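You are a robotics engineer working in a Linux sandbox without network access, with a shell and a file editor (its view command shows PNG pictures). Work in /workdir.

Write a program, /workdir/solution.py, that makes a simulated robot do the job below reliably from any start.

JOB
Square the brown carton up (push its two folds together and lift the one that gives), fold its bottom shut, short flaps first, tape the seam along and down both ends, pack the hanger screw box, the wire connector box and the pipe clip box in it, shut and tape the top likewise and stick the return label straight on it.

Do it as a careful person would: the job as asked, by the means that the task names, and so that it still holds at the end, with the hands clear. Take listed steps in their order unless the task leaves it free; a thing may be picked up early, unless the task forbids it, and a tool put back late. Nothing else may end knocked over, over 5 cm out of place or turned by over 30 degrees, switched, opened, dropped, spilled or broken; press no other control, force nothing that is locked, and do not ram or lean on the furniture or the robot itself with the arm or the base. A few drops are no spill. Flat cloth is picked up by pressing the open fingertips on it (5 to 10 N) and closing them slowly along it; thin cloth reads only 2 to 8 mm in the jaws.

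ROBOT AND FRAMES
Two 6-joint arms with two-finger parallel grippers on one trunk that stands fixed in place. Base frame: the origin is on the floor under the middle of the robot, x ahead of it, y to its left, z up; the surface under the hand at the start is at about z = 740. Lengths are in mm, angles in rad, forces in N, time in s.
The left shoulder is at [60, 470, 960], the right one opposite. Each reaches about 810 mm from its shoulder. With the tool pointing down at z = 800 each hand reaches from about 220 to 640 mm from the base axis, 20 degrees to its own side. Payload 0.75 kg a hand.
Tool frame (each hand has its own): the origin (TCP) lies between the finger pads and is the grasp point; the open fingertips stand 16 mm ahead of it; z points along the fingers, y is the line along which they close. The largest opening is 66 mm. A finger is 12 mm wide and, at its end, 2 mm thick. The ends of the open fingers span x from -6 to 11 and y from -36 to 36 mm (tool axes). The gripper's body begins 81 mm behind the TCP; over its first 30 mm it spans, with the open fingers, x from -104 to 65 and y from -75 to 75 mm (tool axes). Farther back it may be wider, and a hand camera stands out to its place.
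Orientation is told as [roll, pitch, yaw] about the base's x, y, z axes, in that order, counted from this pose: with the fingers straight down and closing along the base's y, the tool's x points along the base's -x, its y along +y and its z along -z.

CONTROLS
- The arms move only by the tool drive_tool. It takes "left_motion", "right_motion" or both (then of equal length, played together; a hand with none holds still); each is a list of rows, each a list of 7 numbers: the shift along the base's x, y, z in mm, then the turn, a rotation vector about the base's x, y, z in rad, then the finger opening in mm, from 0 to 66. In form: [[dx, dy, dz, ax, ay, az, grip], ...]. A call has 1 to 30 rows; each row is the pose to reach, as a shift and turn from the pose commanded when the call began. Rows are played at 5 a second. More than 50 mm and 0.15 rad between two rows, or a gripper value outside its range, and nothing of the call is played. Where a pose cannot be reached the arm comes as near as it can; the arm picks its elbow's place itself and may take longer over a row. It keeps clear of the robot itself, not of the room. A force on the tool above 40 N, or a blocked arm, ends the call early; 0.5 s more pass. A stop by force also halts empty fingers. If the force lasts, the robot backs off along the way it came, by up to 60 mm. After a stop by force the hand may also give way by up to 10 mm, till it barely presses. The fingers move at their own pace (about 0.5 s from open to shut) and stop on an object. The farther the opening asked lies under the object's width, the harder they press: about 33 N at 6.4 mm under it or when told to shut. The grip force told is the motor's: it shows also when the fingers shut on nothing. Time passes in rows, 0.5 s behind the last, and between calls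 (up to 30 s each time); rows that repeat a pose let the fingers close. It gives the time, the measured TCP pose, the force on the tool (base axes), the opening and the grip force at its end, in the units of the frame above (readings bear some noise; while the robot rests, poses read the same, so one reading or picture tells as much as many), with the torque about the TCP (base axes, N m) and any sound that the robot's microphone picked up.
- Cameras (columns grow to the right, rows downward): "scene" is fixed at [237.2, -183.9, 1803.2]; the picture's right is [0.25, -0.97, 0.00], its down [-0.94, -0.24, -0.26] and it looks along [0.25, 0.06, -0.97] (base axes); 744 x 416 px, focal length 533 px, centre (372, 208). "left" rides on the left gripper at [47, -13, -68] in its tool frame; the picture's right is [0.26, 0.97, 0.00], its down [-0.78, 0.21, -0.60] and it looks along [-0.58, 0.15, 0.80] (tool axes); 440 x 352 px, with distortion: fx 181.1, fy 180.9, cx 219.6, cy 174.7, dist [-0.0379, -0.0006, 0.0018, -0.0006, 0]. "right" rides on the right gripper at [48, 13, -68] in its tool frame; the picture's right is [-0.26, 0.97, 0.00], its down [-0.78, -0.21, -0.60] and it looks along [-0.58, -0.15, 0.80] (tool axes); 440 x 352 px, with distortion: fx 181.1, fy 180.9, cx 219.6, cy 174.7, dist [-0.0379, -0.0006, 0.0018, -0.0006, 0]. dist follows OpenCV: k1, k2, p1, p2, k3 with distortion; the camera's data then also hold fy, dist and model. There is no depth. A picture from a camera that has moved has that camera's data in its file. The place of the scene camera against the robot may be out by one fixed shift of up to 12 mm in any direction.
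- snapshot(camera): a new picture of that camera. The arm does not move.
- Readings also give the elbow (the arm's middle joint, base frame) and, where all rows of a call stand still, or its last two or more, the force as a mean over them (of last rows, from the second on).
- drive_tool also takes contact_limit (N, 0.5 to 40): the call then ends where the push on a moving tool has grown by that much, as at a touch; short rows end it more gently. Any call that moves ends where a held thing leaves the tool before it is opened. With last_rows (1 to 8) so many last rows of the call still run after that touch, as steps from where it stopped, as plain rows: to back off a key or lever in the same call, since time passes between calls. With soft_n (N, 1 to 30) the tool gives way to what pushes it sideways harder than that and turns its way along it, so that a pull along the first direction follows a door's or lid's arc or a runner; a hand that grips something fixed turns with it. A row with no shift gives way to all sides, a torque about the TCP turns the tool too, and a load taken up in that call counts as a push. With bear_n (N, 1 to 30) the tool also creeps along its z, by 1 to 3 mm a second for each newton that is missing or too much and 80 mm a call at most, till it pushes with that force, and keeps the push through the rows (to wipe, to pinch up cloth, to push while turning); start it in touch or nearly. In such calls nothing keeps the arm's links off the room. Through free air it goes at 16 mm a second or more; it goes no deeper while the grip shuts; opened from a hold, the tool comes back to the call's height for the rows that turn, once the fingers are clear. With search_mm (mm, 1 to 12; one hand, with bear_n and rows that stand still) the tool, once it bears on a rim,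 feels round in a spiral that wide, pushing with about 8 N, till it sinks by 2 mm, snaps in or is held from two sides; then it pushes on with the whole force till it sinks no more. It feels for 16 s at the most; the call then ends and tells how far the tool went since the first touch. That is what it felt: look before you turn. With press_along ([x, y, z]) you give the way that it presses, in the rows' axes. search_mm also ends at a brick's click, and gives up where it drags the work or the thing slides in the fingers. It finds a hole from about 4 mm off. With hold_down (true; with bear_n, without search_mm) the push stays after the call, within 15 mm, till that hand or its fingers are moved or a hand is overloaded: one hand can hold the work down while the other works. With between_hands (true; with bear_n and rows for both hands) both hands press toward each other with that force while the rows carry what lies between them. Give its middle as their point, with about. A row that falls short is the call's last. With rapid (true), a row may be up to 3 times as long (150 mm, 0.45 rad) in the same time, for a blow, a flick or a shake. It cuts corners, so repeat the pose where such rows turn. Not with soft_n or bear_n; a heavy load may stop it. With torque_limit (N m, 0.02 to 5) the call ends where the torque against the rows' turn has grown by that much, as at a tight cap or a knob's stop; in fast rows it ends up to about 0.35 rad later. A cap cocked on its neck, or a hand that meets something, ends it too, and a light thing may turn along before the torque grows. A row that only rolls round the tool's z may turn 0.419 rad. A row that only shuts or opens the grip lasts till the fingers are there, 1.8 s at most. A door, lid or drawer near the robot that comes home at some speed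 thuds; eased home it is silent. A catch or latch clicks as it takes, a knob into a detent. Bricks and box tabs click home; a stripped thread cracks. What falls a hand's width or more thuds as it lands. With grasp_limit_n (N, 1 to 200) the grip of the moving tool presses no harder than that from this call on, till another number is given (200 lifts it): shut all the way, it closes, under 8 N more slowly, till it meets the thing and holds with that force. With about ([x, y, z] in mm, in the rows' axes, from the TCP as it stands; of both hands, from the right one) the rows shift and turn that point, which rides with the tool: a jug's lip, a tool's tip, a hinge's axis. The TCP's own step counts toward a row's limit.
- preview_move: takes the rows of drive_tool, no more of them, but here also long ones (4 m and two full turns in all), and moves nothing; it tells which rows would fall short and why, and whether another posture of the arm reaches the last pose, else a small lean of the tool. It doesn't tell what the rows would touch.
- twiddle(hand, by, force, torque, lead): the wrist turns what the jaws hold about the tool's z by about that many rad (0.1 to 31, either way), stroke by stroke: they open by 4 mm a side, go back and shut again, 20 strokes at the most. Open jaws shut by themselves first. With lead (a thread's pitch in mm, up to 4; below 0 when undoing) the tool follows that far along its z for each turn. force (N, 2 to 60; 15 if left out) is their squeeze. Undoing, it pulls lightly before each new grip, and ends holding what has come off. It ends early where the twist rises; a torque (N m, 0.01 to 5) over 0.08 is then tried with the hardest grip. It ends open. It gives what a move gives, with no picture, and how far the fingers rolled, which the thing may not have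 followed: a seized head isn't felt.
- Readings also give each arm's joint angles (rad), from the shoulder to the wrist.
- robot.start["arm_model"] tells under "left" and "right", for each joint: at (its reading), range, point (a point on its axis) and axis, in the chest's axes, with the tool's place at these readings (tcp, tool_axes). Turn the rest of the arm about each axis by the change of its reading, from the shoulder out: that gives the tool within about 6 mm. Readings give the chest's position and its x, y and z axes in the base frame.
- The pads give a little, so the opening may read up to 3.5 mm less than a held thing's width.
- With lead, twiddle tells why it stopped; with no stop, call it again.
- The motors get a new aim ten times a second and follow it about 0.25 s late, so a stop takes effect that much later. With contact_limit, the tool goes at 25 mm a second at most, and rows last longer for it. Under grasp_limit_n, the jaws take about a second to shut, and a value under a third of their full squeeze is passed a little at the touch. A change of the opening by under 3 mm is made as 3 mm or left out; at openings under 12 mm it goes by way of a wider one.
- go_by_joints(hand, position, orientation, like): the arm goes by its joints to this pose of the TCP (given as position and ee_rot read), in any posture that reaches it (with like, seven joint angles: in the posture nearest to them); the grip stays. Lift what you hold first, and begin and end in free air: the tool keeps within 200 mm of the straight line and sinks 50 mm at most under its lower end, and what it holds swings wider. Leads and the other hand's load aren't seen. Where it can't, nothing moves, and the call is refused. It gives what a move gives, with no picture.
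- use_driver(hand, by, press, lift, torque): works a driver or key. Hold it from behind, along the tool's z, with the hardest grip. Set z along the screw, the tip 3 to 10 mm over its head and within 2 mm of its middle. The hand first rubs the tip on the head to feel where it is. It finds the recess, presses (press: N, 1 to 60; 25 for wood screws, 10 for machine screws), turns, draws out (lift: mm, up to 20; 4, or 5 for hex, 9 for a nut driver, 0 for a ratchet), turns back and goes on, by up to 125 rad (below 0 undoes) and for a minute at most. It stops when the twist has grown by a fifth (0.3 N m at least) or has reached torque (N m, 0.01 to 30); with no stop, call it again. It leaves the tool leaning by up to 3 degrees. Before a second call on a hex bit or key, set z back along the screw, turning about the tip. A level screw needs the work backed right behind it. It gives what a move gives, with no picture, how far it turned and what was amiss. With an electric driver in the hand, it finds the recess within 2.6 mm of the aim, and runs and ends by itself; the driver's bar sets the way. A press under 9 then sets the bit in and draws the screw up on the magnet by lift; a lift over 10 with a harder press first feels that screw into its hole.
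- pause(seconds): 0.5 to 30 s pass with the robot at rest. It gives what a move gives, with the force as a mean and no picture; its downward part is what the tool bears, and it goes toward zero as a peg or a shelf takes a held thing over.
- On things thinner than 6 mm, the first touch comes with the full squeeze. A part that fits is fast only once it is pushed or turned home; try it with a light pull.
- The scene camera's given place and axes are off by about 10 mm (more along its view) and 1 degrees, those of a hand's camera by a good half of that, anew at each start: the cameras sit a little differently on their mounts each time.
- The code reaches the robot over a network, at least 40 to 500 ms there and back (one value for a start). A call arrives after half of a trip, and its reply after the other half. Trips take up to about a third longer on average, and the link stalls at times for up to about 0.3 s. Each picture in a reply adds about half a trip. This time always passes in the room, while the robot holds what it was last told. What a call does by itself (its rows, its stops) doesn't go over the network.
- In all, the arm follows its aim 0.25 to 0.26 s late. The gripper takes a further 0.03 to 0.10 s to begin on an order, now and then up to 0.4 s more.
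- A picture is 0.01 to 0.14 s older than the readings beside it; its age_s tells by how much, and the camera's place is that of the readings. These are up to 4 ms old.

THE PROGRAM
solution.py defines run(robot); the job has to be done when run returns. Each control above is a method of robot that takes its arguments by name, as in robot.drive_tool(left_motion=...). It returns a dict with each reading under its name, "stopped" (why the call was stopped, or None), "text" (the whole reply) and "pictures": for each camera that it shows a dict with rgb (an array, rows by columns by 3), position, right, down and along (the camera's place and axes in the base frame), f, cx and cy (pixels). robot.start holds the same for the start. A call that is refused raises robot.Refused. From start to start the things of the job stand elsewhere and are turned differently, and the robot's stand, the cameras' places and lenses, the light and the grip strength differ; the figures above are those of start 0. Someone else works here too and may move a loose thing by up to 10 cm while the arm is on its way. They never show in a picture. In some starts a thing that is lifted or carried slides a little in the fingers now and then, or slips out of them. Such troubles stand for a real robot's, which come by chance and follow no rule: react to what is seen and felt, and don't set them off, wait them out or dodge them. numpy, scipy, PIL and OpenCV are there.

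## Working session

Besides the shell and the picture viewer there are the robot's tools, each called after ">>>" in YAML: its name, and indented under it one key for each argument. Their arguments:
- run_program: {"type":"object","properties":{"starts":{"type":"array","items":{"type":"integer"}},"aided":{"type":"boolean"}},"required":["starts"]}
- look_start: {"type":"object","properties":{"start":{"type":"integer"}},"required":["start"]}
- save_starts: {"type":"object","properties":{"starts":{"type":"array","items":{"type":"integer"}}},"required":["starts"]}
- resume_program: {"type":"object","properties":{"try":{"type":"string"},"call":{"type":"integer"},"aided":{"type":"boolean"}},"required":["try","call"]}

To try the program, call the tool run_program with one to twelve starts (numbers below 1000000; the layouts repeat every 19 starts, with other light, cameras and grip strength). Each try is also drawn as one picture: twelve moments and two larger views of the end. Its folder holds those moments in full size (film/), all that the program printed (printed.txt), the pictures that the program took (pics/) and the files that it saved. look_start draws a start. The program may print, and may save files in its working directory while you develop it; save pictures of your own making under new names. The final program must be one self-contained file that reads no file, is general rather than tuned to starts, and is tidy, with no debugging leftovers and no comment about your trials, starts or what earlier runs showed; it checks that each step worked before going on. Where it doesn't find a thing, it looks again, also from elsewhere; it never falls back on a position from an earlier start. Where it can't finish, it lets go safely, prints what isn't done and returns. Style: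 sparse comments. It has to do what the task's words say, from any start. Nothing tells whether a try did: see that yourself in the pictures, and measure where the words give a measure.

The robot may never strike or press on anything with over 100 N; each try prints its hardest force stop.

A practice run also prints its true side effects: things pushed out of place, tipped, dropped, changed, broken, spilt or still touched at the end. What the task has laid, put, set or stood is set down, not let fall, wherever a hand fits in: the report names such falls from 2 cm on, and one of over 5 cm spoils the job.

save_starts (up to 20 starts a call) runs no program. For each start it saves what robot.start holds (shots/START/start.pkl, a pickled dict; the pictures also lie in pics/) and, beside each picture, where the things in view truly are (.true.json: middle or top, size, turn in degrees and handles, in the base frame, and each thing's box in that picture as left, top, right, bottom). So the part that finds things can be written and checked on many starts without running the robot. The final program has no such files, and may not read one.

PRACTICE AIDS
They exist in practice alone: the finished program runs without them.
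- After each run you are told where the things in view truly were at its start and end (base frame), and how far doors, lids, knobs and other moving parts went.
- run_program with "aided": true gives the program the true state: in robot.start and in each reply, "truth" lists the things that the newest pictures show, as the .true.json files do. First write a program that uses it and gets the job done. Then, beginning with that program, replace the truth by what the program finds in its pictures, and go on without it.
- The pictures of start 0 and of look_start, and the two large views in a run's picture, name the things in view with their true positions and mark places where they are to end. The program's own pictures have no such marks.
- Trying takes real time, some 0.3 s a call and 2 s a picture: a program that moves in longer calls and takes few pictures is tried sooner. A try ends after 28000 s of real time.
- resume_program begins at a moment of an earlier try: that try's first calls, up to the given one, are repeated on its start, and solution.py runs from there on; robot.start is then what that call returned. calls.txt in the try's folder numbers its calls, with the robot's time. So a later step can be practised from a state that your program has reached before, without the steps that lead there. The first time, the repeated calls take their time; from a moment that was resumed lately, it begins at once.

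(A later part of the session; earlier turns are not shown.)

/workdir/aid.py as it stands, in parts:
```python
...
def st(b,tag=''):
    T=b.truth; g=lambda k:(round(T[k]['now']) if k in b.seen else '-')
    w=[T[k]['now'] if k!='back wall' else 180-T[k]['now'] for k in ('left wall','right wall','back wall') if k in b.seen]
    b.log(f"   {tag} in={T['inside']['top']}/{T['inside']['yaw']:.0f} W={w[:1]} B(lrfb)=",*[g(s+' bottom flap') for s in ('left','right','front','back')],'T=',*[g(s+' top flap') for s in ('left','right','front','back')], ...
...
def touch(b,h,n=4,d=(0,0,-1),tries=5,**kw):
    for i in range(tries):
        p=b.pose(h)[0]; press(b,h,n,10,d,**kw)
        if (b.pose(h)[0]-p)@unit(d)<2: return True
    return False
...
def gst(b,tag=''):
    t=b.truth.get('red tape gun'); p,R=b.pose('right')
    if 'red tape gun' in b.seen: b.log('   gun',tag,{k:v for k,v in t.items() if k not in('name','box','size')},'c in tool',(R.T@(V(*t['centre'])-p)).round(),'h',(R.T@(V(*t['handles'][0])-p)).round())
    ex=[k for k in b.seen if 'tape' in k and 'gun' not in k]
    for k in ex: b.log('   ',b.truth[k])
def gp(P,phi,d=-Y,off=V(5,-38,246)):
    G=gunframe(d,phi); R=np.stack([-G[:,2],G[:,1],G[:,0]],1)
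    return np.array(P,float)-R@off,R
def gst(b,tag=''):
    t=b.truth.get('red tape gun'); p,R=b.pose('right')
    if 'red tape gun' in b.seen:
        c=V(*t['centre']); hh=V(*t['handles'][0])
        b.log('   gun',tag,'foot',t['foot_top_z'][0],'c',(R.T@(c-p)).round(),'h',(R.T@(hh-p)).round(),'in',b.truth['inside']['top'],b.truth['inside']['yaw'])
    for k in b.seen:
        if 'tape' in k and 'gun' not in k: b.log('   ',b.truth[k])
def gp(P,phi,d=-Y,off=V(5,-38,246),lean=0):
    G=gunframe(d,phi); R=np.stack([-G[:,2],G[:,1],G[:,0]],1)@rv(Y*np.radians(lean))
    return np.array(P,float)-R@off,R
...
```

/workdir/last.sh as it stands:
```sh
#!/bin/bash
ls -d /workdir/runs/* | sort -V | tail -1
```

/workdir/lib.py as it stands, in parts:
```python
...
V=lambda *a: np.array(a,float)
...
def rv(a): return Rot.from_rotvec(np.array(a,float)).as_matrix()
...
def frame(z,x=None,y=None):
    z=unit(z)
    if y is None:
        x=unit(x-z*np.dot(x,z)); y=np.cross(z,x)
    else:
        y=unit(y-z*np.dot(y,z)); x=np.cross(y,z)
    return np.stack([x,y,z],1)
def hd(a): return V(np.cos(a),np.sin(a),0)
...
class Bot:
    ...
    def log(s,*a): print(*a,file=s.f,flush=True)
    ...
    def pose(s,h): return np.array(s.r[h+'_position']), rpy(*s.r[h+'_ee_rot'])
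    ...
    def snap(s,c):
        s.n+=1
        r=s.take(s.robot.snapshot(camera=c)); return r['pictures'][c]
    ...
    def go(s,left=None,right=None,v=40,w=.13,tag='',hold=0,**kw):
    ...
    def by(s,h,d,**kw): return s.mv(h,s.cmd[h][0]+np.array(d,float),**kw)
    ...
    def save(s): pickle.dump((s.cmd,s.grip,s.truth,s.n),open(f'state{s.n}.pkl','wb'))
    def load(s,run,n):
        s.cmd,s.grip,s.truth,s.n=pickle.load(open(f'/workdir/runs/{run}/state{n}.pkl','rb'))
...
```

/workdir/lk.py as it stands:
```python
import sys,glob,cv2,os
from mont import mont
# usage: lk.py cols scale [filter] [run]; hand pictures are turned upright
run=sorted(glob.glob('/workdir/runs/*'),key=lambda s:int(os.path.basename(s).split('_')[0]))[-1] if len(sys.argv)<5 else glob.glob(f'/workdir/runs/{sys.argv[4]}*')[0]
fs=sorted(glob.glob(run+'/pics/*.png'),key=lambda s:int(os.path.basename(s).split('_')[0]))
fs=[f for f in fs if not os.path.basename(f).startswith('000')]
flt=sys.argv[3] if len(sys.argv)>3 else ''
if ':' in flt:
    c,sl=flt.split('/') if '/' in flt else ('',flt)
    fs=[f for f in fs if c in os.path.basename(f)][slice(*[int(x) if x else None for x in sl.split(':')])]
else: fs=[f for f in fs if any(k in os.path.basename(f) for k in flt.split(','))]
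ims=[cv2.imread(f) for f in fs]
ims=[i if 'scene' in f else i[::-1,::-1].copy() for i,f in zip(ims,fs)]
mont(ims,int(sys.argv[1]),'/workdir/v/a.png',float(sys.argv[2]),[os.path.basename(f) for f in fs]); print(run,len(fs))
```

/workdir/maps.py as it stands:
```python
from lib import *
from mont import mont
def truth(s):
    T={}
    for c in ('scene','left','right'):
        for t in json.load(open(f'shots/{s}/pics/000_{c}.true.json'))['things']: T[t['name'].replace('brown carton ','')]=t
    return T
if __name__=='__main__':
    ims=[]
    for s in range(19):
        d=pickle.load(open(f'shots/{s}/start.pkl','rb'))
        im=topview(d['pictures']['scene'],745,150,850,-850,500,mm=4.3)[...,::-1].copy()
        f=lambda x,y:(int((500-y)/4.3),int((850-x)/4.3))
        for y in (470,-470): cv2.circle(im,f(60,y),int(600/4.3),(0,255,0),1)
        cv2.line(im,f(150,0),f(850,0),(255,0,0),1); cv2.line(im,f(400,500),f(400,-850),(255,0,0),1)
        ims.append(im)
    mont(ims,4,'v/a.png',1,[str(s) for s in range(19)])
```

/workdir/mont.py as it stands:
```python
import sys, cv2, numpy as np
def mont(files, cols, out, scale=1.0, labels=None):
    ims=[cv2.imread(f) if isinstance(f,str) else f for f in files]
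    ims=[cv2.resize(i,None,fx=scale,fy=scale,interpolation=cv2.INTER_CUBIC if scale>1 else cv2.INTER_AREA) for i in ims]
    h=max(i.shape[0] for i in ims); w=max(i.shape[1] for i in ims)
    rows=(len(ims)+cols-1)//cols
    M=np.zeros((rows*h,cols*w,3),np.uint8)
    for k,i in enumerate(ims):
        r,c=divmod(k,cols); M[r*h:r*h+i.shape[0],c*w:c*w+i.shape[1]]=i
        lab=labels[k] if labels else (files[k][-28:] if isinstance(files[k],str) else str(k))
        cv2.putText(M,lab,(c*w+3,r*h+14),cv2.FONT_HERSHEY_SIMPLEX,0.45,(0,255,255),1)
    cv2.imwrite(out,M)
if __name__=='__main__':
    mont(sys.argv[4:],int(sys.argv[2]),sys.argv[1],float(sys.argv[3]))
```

>>> resume_program:
  try: "031_start5"
  call: 115
  aided: true

```text
start 5: the program ran to its end; ended at 314 s after 34 calls; force stops 0; side effects: rt carton back bottom is still touched; rt carton front bottom is still touched; rt gun is still touched; picture: runs/032_start5/film.png
truly, at the start (base frame, mm): hanger screw box middle [398.0, 162.0, 760.0], turned 84.0 degrees; brown carton inside top [475.0, -165.0, 828.0], turned -90.0 degrees; wire connector box middle [503.0, 227.0, 760.0], turned -74.0 degrees; pipe clip box middle [512.0, 92.0, 758.0], turned 139.0 degrees; return label middle [620.0, 80.0, 815.0], turned -90.0 degrees; brown carton left bottom flap middle [430.0, -130.0, 749.0], turned to 0.0 degrees (shut 90.0, open 0.0); brown carton front bottom flap middle [426.0, -165.0, 742.0], turned to 0.0 degrees (shut 90.0, open 0.0); brown carton left wall middle [520.0, -130.0, 749.0], turned to 2.0 degrees (shut 90.0, open 0.0); brown carton back bottom flap middle [426.0, -335.0, 752.0], turned to 0.0 degrees (shut 90.0, open 0.0); brown carton back wall middle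 [520.0, -335.0, 752.0], turned to 178.0 degrees (shut 90.0, open 0.0); brown carton left top flap middle [610.0, -130.0, 749.0], turned to 0.0 degrees (shut 90.0, open 0.0); brown carton front top flap middle [614.0, -165.0, 742.0], turned to 0.0 degrees (shut 90.0, open 0.0); label feeder middle [646.0, 80.0, 777.0], turned -90.0 degrees; brown carton back top flap middle [614.0, -335.0, 752.0], turned to 0.0 degrees (shut 90.0, open 0.0)
truly, at the end (base frame, mm): brown carton middle [305.0, -59.0, 876.0], turned -105.0 degrees; hanger screw box middle [400.0, 419.0, 760.0], turned 0.0 degrees; brown carton inside top [388.0, -80.0, 923.0], turned -105.0 degrees; wire connector box middle [527.0, 419.0, 760.0], turned 0.0 degrees; pipe clip box middle [638.0, 399.0, 758.0], turned 179.0 degrees; return label middle [620.0, 80.0, 815.0], turned -90.0 degrees; brown carton left bottom flap middle [407.0, -6.0, 920.0], turned to 92.9 degrees (shut 90.0, open 0.0); brown carton front bottom flap middle [346.0, -68.0, 928.0], turned to 90.3 degrees (shut 90.0, open 0.0); brown carton back bottom flap middle [429.0, -97.0, 930.0], turned to 90.3 degrees (shut 90.0, open 0.0); brown carton back wall middle [471.0, -111.0, 881.0], turned to 92.3 degrees (shut 90.0, open 0.0); red tape gun middle [511.0, -599.0, 946.0], turned 169.0 degrees; brown carton right bottom flap middle [368.0, -159.0, 927.0], turned to 91.7 degrees (shut 90.0, open 0.0); brown carton right wall middle [356.0, -202.0, 884.0], turned to 87.7 degrees (shut 90.0, open 0.0); brown carton back top flap middle [472.0, -115.0, 787.0], turned to 0.3 degrees (shut 90.0, open 0.0); brown carton right top flap middle [357.0, -205.0, 794.0], turned to 1.3 degrees (shut 90.0, open 0.0); label feeder middle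 [646.0, 80.0, 777.0], turned -90.0 degrees
truly, parts that move: brown carton left bottom flap turns from 90 (shut) to 0 (open) degrees: 0 at the start, 0 to 101.3 on the way, 92.9 at the end; brown carton front bottom flap turns from 90 (shut) to 0 (open) degrees: 0 at the start, -1.4 to 90.4 on the way, 90.3 at the end; brown carton left wall turns from 90 (shut) to 0 (open) degrees: 2 at the start, 2 to 92.1 on the way, 87.7 at the end; brown carton back bottom flap turns from 90 (shut) to 0 (open) degrees: 0 at the start, -1.5 to 90.4 on the way, 90.3 at the end; brown carton back wall turns from 90 (shut) to 0 (open) degrees: 178 at the start, 87.9 to 178 on the way, 92.3 at the end; brown carton left top flap turns from 90 (shut) to 0 (open) degrees: 0 at the start, 0 to 12.9 on the way, 7.9 at the end; brown carton front top flap turns from 90 (shut) to 0 (open) degrees: 0 at the start, -7.2 to 1 on the way, -7.2 at the end; brown carton back top flap turns from 90 (shut) to 0 (open) degrees: 0 at the start, -9 to 1.3 on the way, 0.3 at the end
```

```bash
cd /workdir; cat $(./last.sh)/log.txt | cut -c1-150; python3 lk.py 2 0.7 1:5
```

```text
#117 press L p [360 -39 947] e [-0.01 -0.53 -1.62] lag [-1  0  0] F [-1 -4 10] g 0.0 18
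#118  R p [ 455 -176  991] e [ 0.01 -0.52  1.53] lag [14 -3 11] F [-11  -5  -3] g 0.0 23
#119  R p [ 434 -179  988] e [ 0.04 -0.22  1.22] lag [13 -6 22] F [ 0  0 -6] g 0.0 24
   -0.02 in=[368.0, -94.0, 918.0]/-112 W=[87.7] B(lrfb)= 93 92 90 7 T= 10 - -5 -3 bw [401.0, -244.0, 876.0]
#120  R p [ 419 -179  997] e [ 0.03 -0.23  1.2 ] lag [ 7 -3 16] F [15  8  2] g 0.0 24
   -0.01 in=[368.0, -94.0, 918.0]/-112 W=[87.7] B(lrfb)= 93 92 90 13 T= 10 - -5 -3 bw [401.0, -244.0, 876.0]
#121  R p [ 408 -177  995] e [ 0.02 -0.22  1.2 ] lag [ 2  4 16] F [16  5  2] g 0.0 24
   0.0 in=[367.0, -95.0, 918.0]/-112 W=[87.7] B(lrfb)= 93 92 90 20 T= 10 - -5 -3 bw [399.0, -244.0, 876.0]
#122  R p [ 395 -170  994] e [ 0.01 -0.23  1.2 ] lag [-2  8 11] F [14  4  5] g 0.0 24
   0.01 in=[355.0, -96.0, 918.0]/-117 W=[91.4] B(lrfb)= 93 92 90 19 T= 10 - -6 -4 bw [380.0, -238.0, 876.0]
#123  R p [ 385 -165  990] e [ 0.   -0.23  1.2 ] lag [-6 10  7] F [13  1  8] g 0.0 24
   0.02 in=[353.0, -96.0, 918.0]/-118 W=[92.1] B(lrfb)= 93 92 90 30 T= 10 - -6 -5 bw [377.0, -237.0, 876.0]
#124  R p [ 373 -158  979] e [ 0.   -0.23  1.22] lag [-7 10  8] F [14  1  5] g 0.0 23
   0.03 in=[353.0, -96.0, 918.0]/-118 W=[92.1] B(lrfb)= 93 92 90 49 T= 10 - -6 -6 bw [376.0, -237.0, 876.0]
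#125  R p [ 365 -153  969] e [ 0.   -0.23  1.21] lag [-7  8  7] F [13  2  7] g 0.0 24
   0.02 in=[353.0, -96.0, 918.0]/-118 W=[92.1] B(lrfb)= 93 92 90 65 T= 10 1 -6 - bw [376.0, -236.0, 876.0]
#126  R p [ 362 -151  960] e [ 0.01 -0.25  1.18] lag [-8  8  3] F [11  0  9] g 0.0 24
   0.03 in=[353.0, -96.0, 918.0]/-118 W=[92.1] B(lrfb)= 93 92 90 75 T= 10 1 -6 - bw [377.0, -236.0, 876.0]
#127  R p [ 361 -150  952] e [ 0.01 -0.26  1.17] lag [-10   8  -3] F [ 9 -5 12] g 0.0 24
   0.03 in=[353.0, -96.0, 918.0]/-118 W=[92.1] B(lrfb)= 93 92 90 84 T= 10 1 -6 - bw [377.0, -236.0, 876.0]
#128  R p [ 360 -149  951] e [ 0.01 -0.26  1.17] lag [-11   9  -2] F [ 8 -5 12] g 0.0 24
   0.03 in=[353.0, -96.0, 918.0]/-118 W=[92.1] B(lrfb)= 93 92 90 85 T= 10 1 -6 - bw [376.0, -236.0, 876.0]
#129  R p [ 360 -149  950] e [ 0.01 -0.26  1.17] lag [-11   9  -1] F [ 9 -4 11] g 0.0 24
   0.03 in=[353.0, -96.0, 918.0]/-118 W=[92.1] B(lrfb)= 93 92 90 86 T= 10 1 -6 - bw [376.0, -236.0, 876.0]
#131 press R p [ 359 -149  950] e [ 0.01 -0.26  1.17] lag [-11   9   0] F [ 8 -5 12] g 0.0 24
    in=[353.0, -96.0, 918.0]/-118 W=[92.1] B(lrfb)= 93 92 90 87 T= 10 1 -6 - bw [376.0, -236.0, 876.0]
left tip 42.63146559320803 -19.032522661096195
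#132  L p [373 -35 950] e [ 0.03 -0.54 -2.14] lag [19 12  2] F [-18  11   5] g 66.0 0
    in=[354.0, -91.0, 918.0]/-116 W=[90.8] B(lrfb)= 93 92 90 90 T= 11 1 - -2 bw [381.0, -235.0, 876.0]
#133  L p [373 -35 950] e [ 0.03 -0.54 -2.14] lag [19 12  2] F [-18   9   5] g 66.0 0
#134  L p [374 -34 950] e [ 0.03 -0.54 -2.14] lag [34 23  2] F [-9 -5  9] g 66.0 0
left tip 56.19611742048984 -10.300460536158306
#135 press L p [376 -34 950] e [ 0.03 -0.54 -2.14] lag [33 23  0] F [-10  -3   9] g 66.0 0
    in=[355.0, -91.0, 918.0]/-116 W=[90.8] B(lrfb)= 93 92 90 90 T= 11 1 - -2 bw [381.0, -234.0, 876.0]
#137  R p [ 317 -166 1047] e [ 0.03 -0.22  1.26] lag [ 21 -15  20] F [ 0  0 -7] g 0.0 24
    in=[388.0, -79.0, 923.0]/-106 W=[87.7] B(lrfb)= 93 92 90 90 T= 8 - -7 0 bw [436.0, -226.0, 886.0]
#139 jump R p [ 381 -640  999] e [0. 0. 0.] lag [-1  0  1] F [0 0 3] g 0.0 24
#140  R p [ 381 -640  998] e [0.01 0.   0.  ] lag [-1  0  2] F [0 1 3] g 50.2 0
#142  R p [ 440 -630  811] e [0.01 0.02 0.17] lag [ 8 -1  6] F [-9  4  2] g 50.2 0
#143  R p [ 449 -631  815] e [0.   0.   0.18] lag [7 0 8] F [-8  2 -1] g 50.2 0
#144  R p [ 454 -633  772] e [-0.01 -0.01  0.18] lag [2 2 1] F [ 2 -2  4] g 50.2 0
#145  R p [ 455 -633  771] e [-0.01 -0.01  0.17] lag [2 3 2] F [ 2 -2  6] g 21.6 33
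#146  R p [ 516 -619 1055] e [0.01 0.03 0.17] lag [ 1  1 12] F [-18   5 -12] g 21.6 33
   gun  foot 797.0 c [-38.  20. 101.] h [-7.  1. 13.] in [388.0, -80.0, 923.0] -105.0
#147  R p [ 517 -619 1056] e [0.01 0.03 0.17] lag [ 0  1 11] F [-17   5 -11] g 21.8 11
   gun  foot 789.0 c [  0.  21. 110.] h [-5.  1. 17.] in [388.0, -80.0, 923.0] -105.0
#148  R p [ 517 -620 1056] e [0.01 0.03 0.17] lag [ 0  1 11] F [ 5 -2  1] g 21.6 32
   gun  foot 789.0 c [  0.  20. 110.] h [-5.  2. 18.] in [388.0, -80.0, 923.0] -105.0
    in=[388.0, -80.0, 923.0]/-105 W=[87.7] B(lrfb)= 93 92 90 90 T= - 1 - - bw [437.0, -226.0, 886.0]
/workdir/runs/032_start5 4
```

View /workdir/v/a.png

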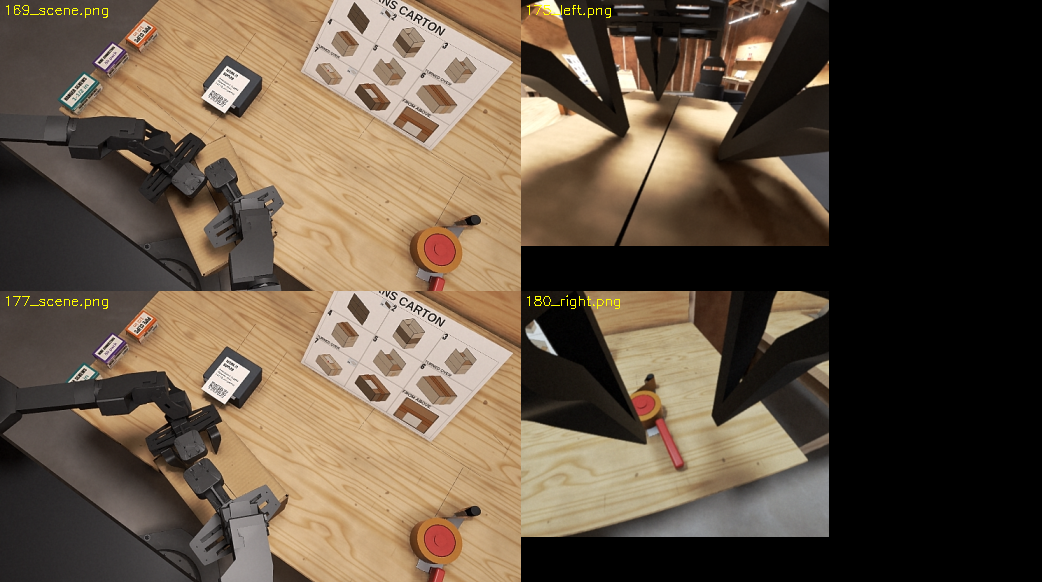

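```bash
cd /workdir; ls runs/032_start5; cat >> aid.py <<'E'
def geo(b):
    t=b.truth['inside']; e=-hd(np.radians(t['yaw'])); return V(*t['top'][:2],874),e,np.cross(e,Z)
E
cat > exp.py <<'E'
from aid import *
def run(robot):
    b=Bot(robot); b.load('032_start5',149); h='right'
    c,e,f=geo(b); off=V(3,-35,242); top=c+Z*(62+11)
    G=lambda s,z,phi:gp(top+e*s+Z*z,phi,-e,off)
    b.by(h,Z*120)
    b.go(right=[G(-130,70,65),G(-45,35,65)],v=25,w=.08); b.snap(h); gst(b)
    touch(b,h,6); b.snap(h); gst(b); st(b); b.snap('left')
    for i in range(3):
        b.by(h,-e*22,v=4,bear_n=7,press_along=[0,0,-1]); b.snap('left'); gst(b); st(b)
    b.log([k for k in b.truth if 'carton' not in k and 'flap' not in k])
    b.save()
    b.by(h,-e*30+Z*40,v=8); b.snap('left'); b.snap('scene'); gst(b)
E
```

```text
calls.txt
film
film.png
log.txt
pics
printed.txt
rec.pkl
solution.py
state138.pkl
state149.pkl
```

>>> resume_program:
  try: "032_start5"
  call: 149
  aided: true

```text
start 5: the program ran to its end; ended at 337 s after 17 calls; force stops 0; side effects: rt carton back bottom is still touched; rt carton front bottom is still touched; rt gun is still touched; picture: runs/033_start5/film.png
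truly, at the start (base frame, mm): hanger screw box middle [398.0, 162.0, 760.0], turned 84.0 degrees; brown carton inside top [475.0, -165.0, 828.0], turned -90.0 degrees; wire connector box middle [503.0, 227.0, 760.0], turned -74.0 degrees; pipe clip box middle [512.0, 92.0, 758.0], turned 139.0 degrees; return label middle [620.0, 80.0, 815.0], turned -90.0 degrees; brown carton left bottom flap middle [430.0, -130.0, 749.0], turned to 0.0 degrees (shut 90.0, open 0.0); brown carton front bottom flap middle [426.0, -165.0, 742.0], turned to 0.0 degrees (shut 90.0, open 0.0); brown carton left wall middle [520.0, -130.0, 749.0], turned to 2.0 degrees (shut 90.0, open 0.0); brown carton back bottom flap middle [426.0, -335.0, 752.0], turned to 0.0 degrees (shut 90.0, open 0.0); brown carton back wall middle [520.0, -335.0, 752.0], turned to 178.0 degrees (shut 90.0, open 0.0); brown carton left top flap middle [610.0, -130.0, 749.0], turned to 0.0 degrees (shut 90.0, open 0.0); brown carton front top flap middle [614.0, -165.0, 742.0], turned to 0.0 degrees (shut 90.0, open 0.0); label feeder middle [646.0, 80.0, 777.0], turned -90.0 degrees; brown carton back top flap middle [614.0, -335.0, 752.0], turned to 0.0 degrees (shut 90.0, open 0.0)
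truly, at the end (base frame, mm): brown carton middle [314.0, -64.0, 872.0], turned -101.0 degrees; hanger screw box middle [400.0, 419.0, 760.0], turned 0.0 degrees; brown carton inside top [398.0, -80.0, 919.0], turned -101.0 degrees; wire connector box middle [527.0, 419.0, 760.0], turned 0.0 degrees; pipe clip box middle [638.0, 399.0, 758.0], turned 179.0 degrees; return label middle [620.0, 80.0, 815.0], turned -90.0 degrees; brown carton left bottom flap middle [411.0, -6.0, 919.0], turned to 92.8 degrees (shut 90.0, open 0.0); brown carton front bottom flap middle [355.0, -72.0, 924.0], turned to 90.3 degrees (shut 90.0, open 0.0); brown carton back bottom flap middle [439.0, -95.0, 926.0], turned to 89.6 degrees (shut 90.0, open 0.0); brown carton back wall middle [483.0, -103.0, 876.0], turned to 92.3 degrees (shut 90.0, open 0.0); red tape gun middle [332.0, -221.0, 1113.0], turned 89.0 degrees; brown carton right bottom flap middle [384.0, -161.0, 920.0], turned to 91.7 degrees (shut 90.0, open 0.0); brown carton front top flap middle [310.0, -63.0, 779.0], turned to -7.7 degrees (shut 90.0, open 0.0); brown carton right wall middle [375.0, -203.0, 874.0], turned to 87.7 degrees (shut 90.0, open 0.0); brown carton right top flap middle [378.0, -203.0, 784.0], turned to 1.3 degrees (shut 90.0, open 0.0); label feeder middle [646.0, 80.0, 777.0], turned -90.0 degrees
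truly, parts that move: brown carton left bottom flap turns from 90 (shut) to 0 (open) degrees: 0 at the start, 0 to 92.9 on the way, 92.8 at the end; brown carton front bottom flap turns from 90 (shut) to 0 (open) degrees: 0 at the start, 0 to 90.4 on the way, 90.3 at the end; brown carton left wall turns from 90 (shut) to 0 (open) degrees: 2 at the start, 2 to 2 on the way, 2 at the end; brown carton back bottom flap turns from 90 (shut) to 0 (open) degrees: 0 at the start, 0 to 90.4 on the way, 89.6 at the end; brown carton back wall turns from 90 (shut) to 0 (open) degrees: 178 at the start, 87.9 to 178 on the way, 92.3 at the end; brown carton left top flap turns from 90 (shut) to 0 (open) degrees: 0 at the start, 0 to 0 on the way, 0 at the end; brown carton front top flap turns from 90 (shut) to 0 (open) degrees: 0 at the start, -7.7 to 0 on the way, -7.7 at the end; brown carton back top flap turns from 90 (shut) to 0 (open) degrees: 0 at the start, -8.8 to 1.1 on the way, 1.1 at the end
```

```bash
cd /workdir; cat $(./last.sh)/log.txt | cut -c1-250; python3 lk.py 3 0.9 left,right
```

```text
#150  R p [ 533 -624 1117] e [-0.02 -0.04  0.17] lag [0 0 0] F [-11   3 -21] g 21.6 33
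   !!  {'right hand out of reach, approached as far as the arm can': 'row 2 (row 2: joint 5 at its end (1 is at the shoulder); short by 18.0 mm and 0.0 rad)'}
#151  R p [ 344 -191 1219] e [ 0.42  0.05 -0.25] lag [16 -2 -3] F [-10 -10 -12] g 21.6 32
   gun  foot 954.0 c [ -1.  12. 112.] h [-6. -3. 18.] in [391.0, -78.0, 924.0] -105.0
#153 press R p [ 350 -184 1191] e [ 0.42  0.05 -0.25] lag [11 -9  0] F [13  8  7] g 21.6 32
#154 press R p [ 347 -185 1186] e [ 0.43  0.04 -0.25] lag [14 -8  0] F [10  6 11] g 21.6 33
#155 press R p [ 347 -185 1186] e [ 0.44  0.04 -0.25] lag [14 -8  0] F [ 9  5 11] g 21.6 32
   gun  foot 921.0 c [ -0.   9. 113.] h [-6. -3. 18.] in [398.0, -80.0, 919.0] -101.0
    in=[398.0, -80.0, 919.0]/-101 W=[87.7] B(lrfb)= 93 92 90 90 T= - 1 - - bw [458.0, -221.0, 876.0]
#158  R p [ 339 -202 1184] e [ 0.45  0.04 -0.24] lag [ 17 -12   0] F [ 8  7 10] g 21.6 32
   gun  foot 921.0 c [ -2.  12. 112.] h [-6. -3. 18.] in [398.0, -80.0, 919.0] -101.0
    in=[398.0, -80.0, 919.0]/-101 W=[87.7] B(lrfb)= 93 92 90 90 T= - 1 - - bw [458.0, -221.0, 876.0]
#160  R p [ 332 -224 1182] e [ 0.45  0.04 -0.23] lag [ 17 -11   0] F [ 8  6 10] g 21.6 32
   gun  foot 921.0 c [ -1.  13. 111.] h [-5. -3. 18.] in [398.0, -80.0, 919.0] -101.0
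    in=[398.0, -80.0, 919.0]/-101 W=[87.7] B(lrfb)= 93 92 90 90 T= - 1 - - bw [458.0, -221.0, 876.0]
#162  R p [ 328 -244 1181] e [ 0.46  0.04 -0.23] lag [ 16 -12   0] F [8 5 9] g 21.6 32
   gun  foot 921.0 c [ -2.  14. 112.] h [-5. -3. 18.] in [398.0, -80.0, 919.0] -101.0
    in=[398.0, -80.0, 919.0]/-101 W=[87.7] B(lrfb)= 93 92 90 90 T= - 1 - - bw [458.0, -221.0, 876.0]
['hanger screw box', 'inside', 'wire connector box', 'pipe clip box', 'return label', 'back wall', 'left wall', 'right wall', 'red tape gun', 'label feeder']
#164  R p [ 322 -277 1209] e [ 0.42  0.06 -0.25] lag [14 -8 12] F [ -1   1 -11] g 21.6 32
   gun  foot 945.0 c [ -1.  14. 111.] h [-6. -3. 17.] in [398.0, -80.0, 919.0] -101.0
/workdir/runs/033_start5 7
```

View /workdir/v/a.png

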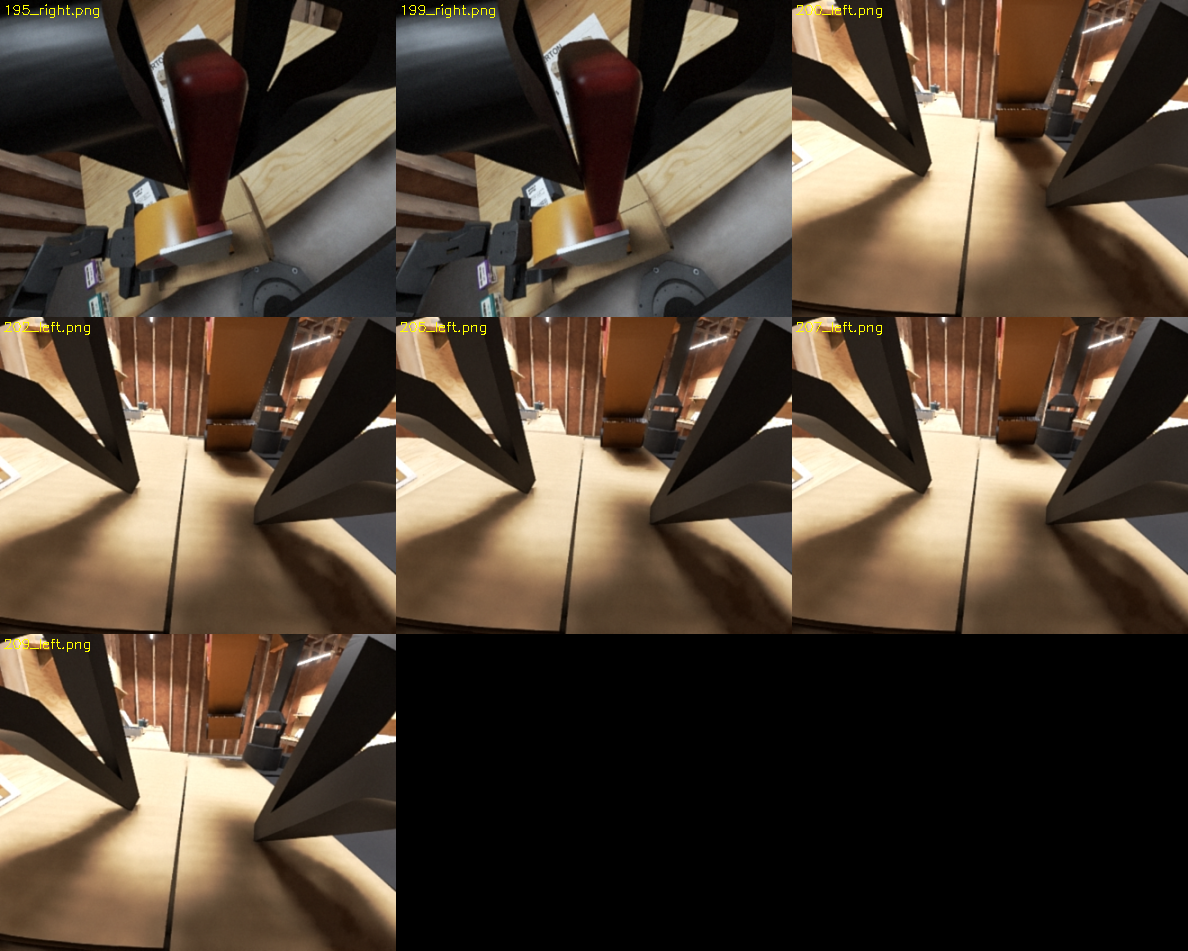

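```bash
cd /workdir; python3 - <<'E'
from maps import *
for s in range(19):
    g=truth(s).get('red tape gun')
    if g: print(s,g['size'],g['foot_top_z'],g['handles'],(rv(-Z*np.radians(g['yaw']))@(V(*g['centre'])-V(*g['handles'][0]))).round(1))
E
cat >> aid.py <<'E'
def roller(b):
    t=b.truth['red tape gun']; R=b.pose('right')[1]; h=V(*t['handles'][0]); w=V(*t['centre'])-h
    G=frame(w,y=R[:,1])@frame(V(0,19,94),y=Y).T
    return h+G@V(0,-36,225),G
E
cat > exp.py <<'E'
from aid import *
def run(robot):
    b=Bot(robot); b.load('032_start5',149); h='right'
    c,e,f=geo(b); off=V(3,-35,242); top=c+Z*(62+11)
    G=lambda s,z,phi:gp(top+e*s+Z*z,phi,-e,off)
    def rep():
        b.snap('left'); c,e,f=geo(b); p,Q=roller(b); d=p-c; b.log('   roller',V(d@e,d@f,d[2]).round(),'axis',Q[:,0]); return d@f
    b.go(right=[G(-130,70,65),G(-45,25,65)],v=25,w=.08); b.snap(h); rep()
    b.by(h,-f*rep()); b.by(h,-f*rep())
    touch(b,h,8); rep(); st(b); b.save()
    for i in range(3):
        b.by(h,-e*22,v=4,bear_n=12,press_along=[0,0,-1]); rep()
    b.log([k for k in b.truth if 'carton' not in k and 'flap' not in k])
    b.save()
    b.by(h,-e*30+Z*40,v=8); b.snap('left'); b.snap('scene'); gst(b)
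E
```

```text
6 [307.0, 125.0, 58.0] [740.0, 798.0] [[352.0, -713.0, 769.0]] [93.3 17.5  0. ]
8 [307.0, 125.0, 58.0] [740.0, 798.0] [[448.0, -775.0, 769.0]] [93. 17.  0.]
10 [307.0, 125.0, 58.0] [740.0, 798.0] [[437.0, -698.0, 769.0]] [92.7 16.7  0. ]
11 [307.0, 125.0, 58.0] [740.0, 798.0] [[446.0, -625.0, 769.0]] [93.4 17.8  0. ]
12 [307.0, 125.0, 58.0] [740.0, 798.0] [[405.0, -729.0, 769.0]] [93.4 17.   0. ]
15 [307.0, 125.0, 58.0] [740.0, 798.0] [[469.0, -695.0, 769.0]] [93.6 16.3  0. ]
```

>>> resume_program:
  try: "032_start5"
  call: 149
  aided: true

```text
start 5: the program ran to its end; ended at 335 s after 19 calls; force stops 0; side effects: rt carton back bottom is still touched; rt carton front bottom is still touched; rt gun is still touched; picture: runs/034_start5/film.png
truly, at the start (base frame, mm): hanger screw box middle [398.0, 162.0, 760.0], turned 84.0 degrees; brown carton inside top [475.0, -165.0, 828.0], turned -90.0 degrees; wire connector box middle [503.0, 227.0, 760.0], turned -74.0 degrees; pipe clip box middle [512.0, 92.0, 758.0], turned 139.0 degrees; return label middle [620.0, 80.0, 815.0], turned -90.0 degrees; brown carton left bottom flap middle [430.0, -130.0, 749.0], turned to 0.0 degrees (shut 90.0, open 0.0); brown carton front bottom flap middle [426.0, -165.0, 742.0], turned to 0.0 degrees (shut 90.0, open 0.0); brown carton left wall middle [520.0, -130.0, 749.0], turned to 2.0 degrees (shut 90.0, open 0.0); brown carton back bottom flap middle [426.0, -335.0, 752.0], turned to 0.0 degrees (shut 90.0, open 0.0); brown carton back wall middle [520.0, -335.0, 752.0], turned to 178.0 degrees (shut 90.0, open 0.0); brown carton left top flap middle [610.0, -130.0, 749.0], turned to 0.0 degrees (shut 90.0, open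 0.0); brown carton front top flap middle [614.0, -165.0, 742.0], turned to 0.0 degrees (shut 90.0, open 0.0); label feeder middle [646.0, 80.0, 777.0], turned -90.0 degrees; brown carton back top flap middle [614.0, -335.0, 752.0], turned to 0.0 degrees (shut 90.0, open 0.0)
truly, at the end (base frame, mm): brown carton middle [315.0, -64.0, 872.0], turned -100.0 degrees; hanger screw box middle [400.0, 419.0, 760.0], turned 0.0 degrees; brown carton inside top [399.0, -79.0, 919.0], turned -100.0 degrees; wire connector box middle [527.0, 419.0, 760.0], turned 0.0 degrees; pipe clip box middle [638.0, 399.0, 758.0], turned 179.0 degrees; return label middle [620.0, 80.0, 815.0], turned -90.0 degrees; brown carton left bottom flap middle [410.0, -4.0, 919.0], turned to 92.8 degrees (shut 90.0, open 0.0); brown carton front bottom flap middle [356.0, -71.0, 924.0], turned to 90.3 degrees (shut 90.0, open 0.0); brown carton back bottom flap middle [441.0, -92.0, 926.0], turned to 90.3 degrees (shut 90.0, open 0.0); brown carton back wall middle [485.0, -100.0, 876.0], turned to 92.3 degrees (shut 90.0, open 0.0); red tape gun middle [359.0, -234.0, 1099.0], turned 83.0 degrees; brown carton right bottom flap middle [387.0, -160.0, 920.0], turned to 91.7 degrees (shut 90.0, open 0.0); brown carton front top flap middle [312.0, -64.0, 779.0], turned to -6.3 degrees (shut 90.0, open 0.0); brown carton right wall middle [379.0, -202.0, 874.0], turned to 87.7 degrees (shut 90.0, open 0.0); brown carton right top flap middle [382.0, -202.0, 784.0], turned to 1.3 degrees (shut 90.0, open 0.0); label feeder middle [646.0, 80.0, 777.0], turned -90.0 degrees
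truly, parts that move: brown carton left bottom flap turns from 90 (shut) to 0 (open) degrees: 0 at the start, 0 to 92.9 on the way, 92.8 at the end; brown carton front bottom flap turns from 90 (shut) to 0 (open) degrees: 0 at the start, 0 to 90.4 on the way, 90.3 at the end; brown carton left wall turns from 90 (shut) to 0 (open) degrees: 2 at the start, 2 to 2 on the way, 2 at the end; brown carton back bottom flap turns from 90 (shut) to 0 (open) degrees: 0 at the start, 0 to 90.3 on the way, 90.3 at the end; brown carton back wall turns from 90 (shut) to 0 (open) degrees: 178 at the start, 92.3 to 178 on the way, 92.3 at the end; brown carton left top flap turns from 90 (shut) to 0 (open) degrees: 0 at the start, 0 to 0 on the way, 0 at the end; brown carton front top flap turns from 90 (shut) to 0 (open) degrees: 0 at the start, -6.3 to 0 on the way, -6.3 at the end; brown carton back top flap turns from 90 (shut) to 0 (open) degrees: 0 at the start, 0 to 0.4 on the way, 0.4 at the end
```

```bash
cd /workdir; cat $(./last.sh)/log.txt | cut -c1-250; python3 lk.py 3 0.9 left/-6:
```

```text
#150  R p [ 361 -194 1198] e [ 0.41  0.01 -0.26] lag [0 1 8] F [-4 -4 -4] g 21.6 32
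   roller [-69.  -5.  83.] axis [-0.97  0.24  0.05]
   roller [-70.  -6.  83.] axis [-0.97  0.24  0.06]
#154  R p [ 367 -193 1195] e [ 0.4   0.02 -0.26] lag [ 0 -1 11] F [-11  -7 -14] g 21.6 32
   roller [-68.   1.  80.] axis [-0.97  0.24  0.06]
#156  R p [ 367 -193 1195] e [ 0.4   0.02 -0.26] lag [-1 -1 11] F [ -7  -5 -12] g 21.6 32
#157 press R p [ 368 -192 1187] e [ 0.42  0.01 -0.26] lag [-2 -2  0] F [ 8  4 11] g 21.6 33
   !!  {'heard': 'rip'}
#158 press R p [ 368 -192 1187] e [ 0.42  0.01 -0.26] lag [-1 -2  0] F [ 9  5 13] g 21.6 32
   roller [-62. -14.  72.] axis [-0.97  0.24  0.06]
    in=[399.0, -79.0, 919.0]/-100 W=[87.7] B(lrfb)= 93 92 90 90 T= - 1 - - bw [463.0, -218.0, 876.0]
#160  R p [ 360 -209 1182] e [ 0.44  0.01 -0.25] lag [ 1 -6  0] F [ 7  6 13] g 21.8 33
   roller [-66. -14.  71.] axis [-0.97  0.23  0.03]
#162  R p [ 354 -230 1175] e [ 0.44  0.01 -0.25] lag [ 1 -6  0] F [ 8  5 12] g 22.4 33
   !!  {'heard': 'rip'}
   roller [-75. -17.  71.] axis [-0.97  0.23  0.04]
#164  R p [ 348 -250 1172] e [ 0.45  0.   -0.24] lag [ 2 -8  0] F [ 6  5 12] g 22.6 33
   roller [-90. -18.  70.] axis [-0.97  0.23  0.03]
['hanger screw box', 'inside', 'wire connector box', 'pipe clip box', 'return label', 'back wall', 'left wall', 'right wall', 'red tape gun', 'label feeder']
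#166  R p [ 344 -287 1197] e [ 0.41  0.02 -0.27] lag [-2  0 15] F [ -4  -1 -12] g 21.6 32
   gun  foot 932.0 c [ -2.  12. 112.] h [-6. -3. 18.] in [399.0, -79.0, 919.0] -100.0
/workdir/runs/034_start5 6
```

View /workdir/v/a.png

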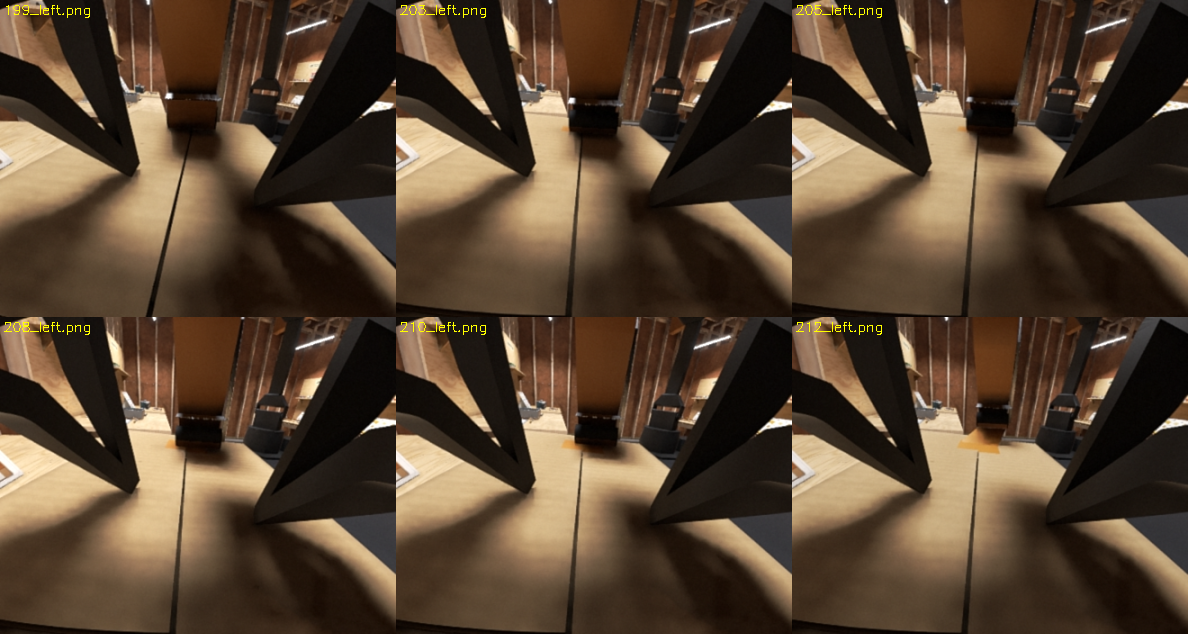

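```bash
cd /workdir; cat >> aid.py <<'E'
def roller(b):
    t=b.truth['red tape gun']; R=b.pose('right')[1]; h=V(*t['handles'][0]); w=V(*t['centre'])-h
    G=frame(w,y=R[:,1])@frame(V(0,17,93.3),y=Y).T
    return h+G@V(0,-36,225),G
def rrep(b,cam='left'):
    if cam: b.snap(cam)
    c,e,f=geo(b); p,Q=roller(b); d=p-c; o=V(d@e,d@f,d[2])
    b.log('   roller',o.round(),'phi',round(np.degrees(np.arctan2(-Q[2,2],Q[:,2]@e))),'ax',round(np.degrees(Q[2,0])),'red tape gun' in b.seen,b.truth['inside']['top'],b.truth['inside']['yaw']); return o
E
cat > exp.py <<'E'
from aid import *
def run(robot):
    b=Bot(robot); b.load('034_start5',165); b.n=164; h='right'
    c,e,f=geo(b)
    rrep(b)
    for i in range(3):
        b.by(h,-e*15+f*5,v=4); o=rrep(b)
    for i in range(8):
        b.by(h,-Z*10+e*np.clip(-133-o[0],-10,10),v=4); o=rrep(b,'scene')
    b.save()
    b.by(h,-e*40,v=8); rrep(b,'scene'); b.by(h,-e*40+Z*40,v=8); rrep(b,'scene'); b.snap('left')
E
ls runs/034_start5; tail -8 runs/034_start5/calls.txt
```

```text
calls.txt
film
film.png
log.txt
pics
printed.txt
rec.pkl
solution.py
state159.pkl
state165.pkl
161 329.0 s snapshot
162 330.9 s drive_tool
163 331.0 s snapshot
164 332.9 s drive_tool
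165 333.0 s snapshot
166 335.1 s drive_tool
167 335.2 s snapshot
168 335.3 s snapshot
```

>>> resume_program:
  try: "034_start5"
  call: 164
  aided: true

```text
start 5: the program ran to its end; ended at 355 s after 28 calls; force stops 0; side effects: rt carton back bottom is still touched; rt carton front bottom is still touched; rt gun is still touched; picture: runs/035_start5/film.png
truly, at the start (base frame, mm): hanger screw box middle [398.0, 162.0, 760.0], turned 84.0 degrees; brown carton inside top [475.0, -165.0, 828.0], turned -90.0 degrees; wire connector box middle [503.0, 227.0, 760.0], turned -74.0 degrees; pipe clip box middle [512.0, 92.0, 758.0], turned 139.0 degrees; return label middle [620.0, 80.0, 815.0], turned -90.0 degrees; brown carton left bottom flap middle [430.0, -130.0, 749.0], turned to 0.0 degrees (shut 90.0, open 0.0); brown carton front bottom flap middle [426.0, -165.0, 742.0], turned to 0.0 degrees (shut 90.0, open 0.0); brown carton left wall middle [520.0, -130.0, 749.0], turned to 2.0 degrees (shut 90.0, open 0.0); brown carton back bottom flap middle [426.0, -335.0, 752.0], turned to 0.0 degrees (shut 90.0, open 0.0); brown carton back wall middle [520.0, -335.0, 752.0], turned to 178.0 degrees (shut 90.0, open 0.0); brown carton left top flap middle [610.0, -130.0, 749.0], turned to 0.0 degrees (shut 90.0, open 0.0); brown carton front top flap middle [614.0, -165.0, 742.0], turned to 0.0 degrees (shut 90.0, open 0.0); label feeder middle [646.0, 80.0, 777.0], turned -90.0 degrees; brown carton back top flap middle [614.0, -335.0, 752.0], turned to 0.0 degrees (shut 90.0, open 0.0)
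truly, at the end (base frame, mm): brown carton middle [315.0, -65.0, 872.0], turned -99.0 degrees; hanger screw box middle [400.0, 419.0, 760.0], turned 0.0 degrees; brown carton inside top [400.0, -79.0, 919.0], turned -99.0 degrees; wire connector box middle [527.0, 419.0, 760.0], turned 0.0 degrees; pipe clip box middle [638.0, 399.0, 758.0], turned 179.0 degrees; return label middle [620.0, 80.0, 815.0], turned -90.0 degrees; brown carton left bottom flap middle [411.0, -4.0, 919.0], turned to 92.8 degrees (shut 90.0, open 0.0); brown carton front bottom flap middle [356.0, -72.0, 924.0], turned to 90.3 degrees (shut 90.0, open 0.0); brown carton back bottom flap middle [441.0, -92.0, 926.0], turned to 90.3 degrees (shut 90.0, open 0.0); brown carton back wall middle [485.0, -100.0, 876.0], turned to 92.3 degrees (shut 90.0, open 0.0); brown carton right bottom flap middle [388.0, -160.0, 920.0], turned to 91.7 degrees (shut 90.0, open 0.0); red tape gun middle [347.0, -383.0, 1010.0], turned 81.0 degrees; brown carton front top flap middle [312.0, -64.0, 779.0], turned to -6.6 degrees (shut 90.0, open 0.0); brown carton right wall middle [380.0, -202.0, 874.0], turned to 87.7 degrees (shut 90.0, open 0.0); brown carton right top flap middle [382.0, -202.0, 784.0], turned to 1.3 degrees (shut 90.0, open 0.0); label feeder middle [646.0, 80.0, 777.0], turned -90.0 degrees
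truly, parts that move: brown carton left bottom flap turns from 90 (shut) to 0 (open) degrees: 0 at the start, 0 to 92.9 on the way, 92.8 at the end; brown carton front bottom flap turns from 90 (shut) to 0 (open) degrees: 0 at the start, 0 to 90.4 on the way, 90.3 at the end; brown carton left wall turns from 90 (shut) to 0 (open) degrees: 2 at the start, 2 to 2 on the way, 2 at the end; brown carton back bottom flap turns from 90 (shut) to 0 (open) degrees: 0 at the start, 0 to 90.3 on the way, 90.3 at the end; brown carton back wall turns from 90 (shut) to 0 (open) degrees: 178 at the start, 92.3 to 178 on the way, 92.3 at the end; brown carton left top flap turns from 90 (shut) to 0 (open) degrees: 0 at the start, 0 to 0 on the way, 0 at the end; brown carton front top flap turns from 90 (shut) to 0 (open) degrees: 0 at the start, -6.6 to 0 on the way, -6.6 at the end; brown carton back top flap turns from 90 (shut) to 0 (open) degrees: 0 at the start, 0 to 0.9 on the way, 0.9 at the end
```

```bash
cd /workdir; cat $(./last.sh)/log.txt | cut -c1-250; python3 lk.py 3 0.7 -7:
```

```text
   roller [-86. -18.  71.] phi 59 ax 2 True [399.0, -79.0, 919.0] -100.0
#166  R p [ 351 -264 1171] e [ 0.45  0.   -0.24] lag [ 1 -9  1] F [ 6  5 12] g 22.6 33
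   !!  {'heard': 'rip'}
   roller [-96. -13.  71.] phi 58 ax 2 True [399.0, -79.0, 919.0] -100.0
#168  R p [ 354 -281 1171] e [ 0.45  0.   -0.25] lag [ 1 -8  1] F [ 5  4 10] g 22.6 33
   !!  {'heard': 'rip'}
   roller [-114.   -7.   72.] phi 58 ax 2 True [399.0, -79.0, 919.0] -100.0
#170  R p [ 356 -297 1171] e [ 0.45  0.   -0.25] lag [ 0 -8  1] F [ 6  4 10] g 22.6 33
   roller [-128.   -2.   72.] phi 58 ax 2 True [399.0, -79.0, 919.0] -100.0
#172  R p [ 352 -302 1169] e [ 0.47 -0.01 -0.24] lag [ 3 -7 -7] F [ 5  2 18] g 22.8 33
   roller [-129.   -2.   72.] phi 57 ax 1 True [399.0, -79.0, 919.0] -100.0
#174  R p [ 351 -305 1166] e [ 0.48 -0.03 -0.24] lag [  4  -8 -14] F [ 3  0 26] g 23.0 34
   roller [-127.   -1.   71.] phi 56 ax 1 True [399.0, -79.0, 919.0] -100.0
#176  R p [ 352 -311 1158] e [ 0.49 -0.03 -0.25] lag [  2  -8 -16] F [ 4 -1 28] g 26.0 33
   roller [-120.    3.   70.] phi 52 ax 1 True [399.0, -79.0, 919.0] -100.0
#178  R p [ 352 -320 1147] e [ 0.49 -0.03 -0.25] lag [  0  -9 -15] F [ 4 -1 26] g 30.8 33
   roller [-116.    5.   69.] phi 49 ax 1 True [399.0, -79.0, 919.0] -100.0
#180  R p [ 350 -331 1136] e [ 0.49 -0.03 -0.25] lag [  1  -8 -14] F [ 4 -1 24] g 34.8 33
   roller [-113.    6.   69.] phi 45 ax 1 True [399.0, -79.0, 919.0] -100.0
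#182  R p [ 349 -339 1126] e [ 0.49 -0.03 -0.24] lag [  0  -9 -14] F [ 4  0 24] g 38.6 33
   roller [-111.    8.   69.] phi 42 ax 0 True [399.0, -79.0, 919.0] -100.0
#184  R p [ 348 -349 1115] e [ 0.49 -0.03 -0.24] lag [ -1 -10 -13] F [ 4 -1 24] g 42.6 32
   roller [-111.    7.   69.] phi 38 ax 1 True [399.0, -79.0, 919.0] -100.0
#186  R p [ 347 -357 1106] e [ 0.49 -0.03 -0.24] lag [ -1 -11 -14] F [ 4 -1 23] g 46.0 33
   roller [-111.    7.   69.] phi 35 ax 1 True [399.0, -79.0, 919.0] -100.0
#188  R p [ 337 -409 1084] e [ 0.42  0.01 -0.26] lag [1 2 8] F [ 1  0 -1] g 21.6 33
   !!  {'heard': 'snap'}
   roller [-265.   -7.  -42.] phi 66 ax 2 True [400.0, -79.0, 919.0] -99.0
#190  R p [ 328 -448 1119] e [ 0.41  0.02 -0.27] lag [ 3  1 13] F [ -8   2 -12] g 21.6 33
   roller [-304.  -11.   -7.] phi 66 ax 3 True [400.0, -79.0, 919.0] -99.0
/workdir/runs/035_start5 7
```

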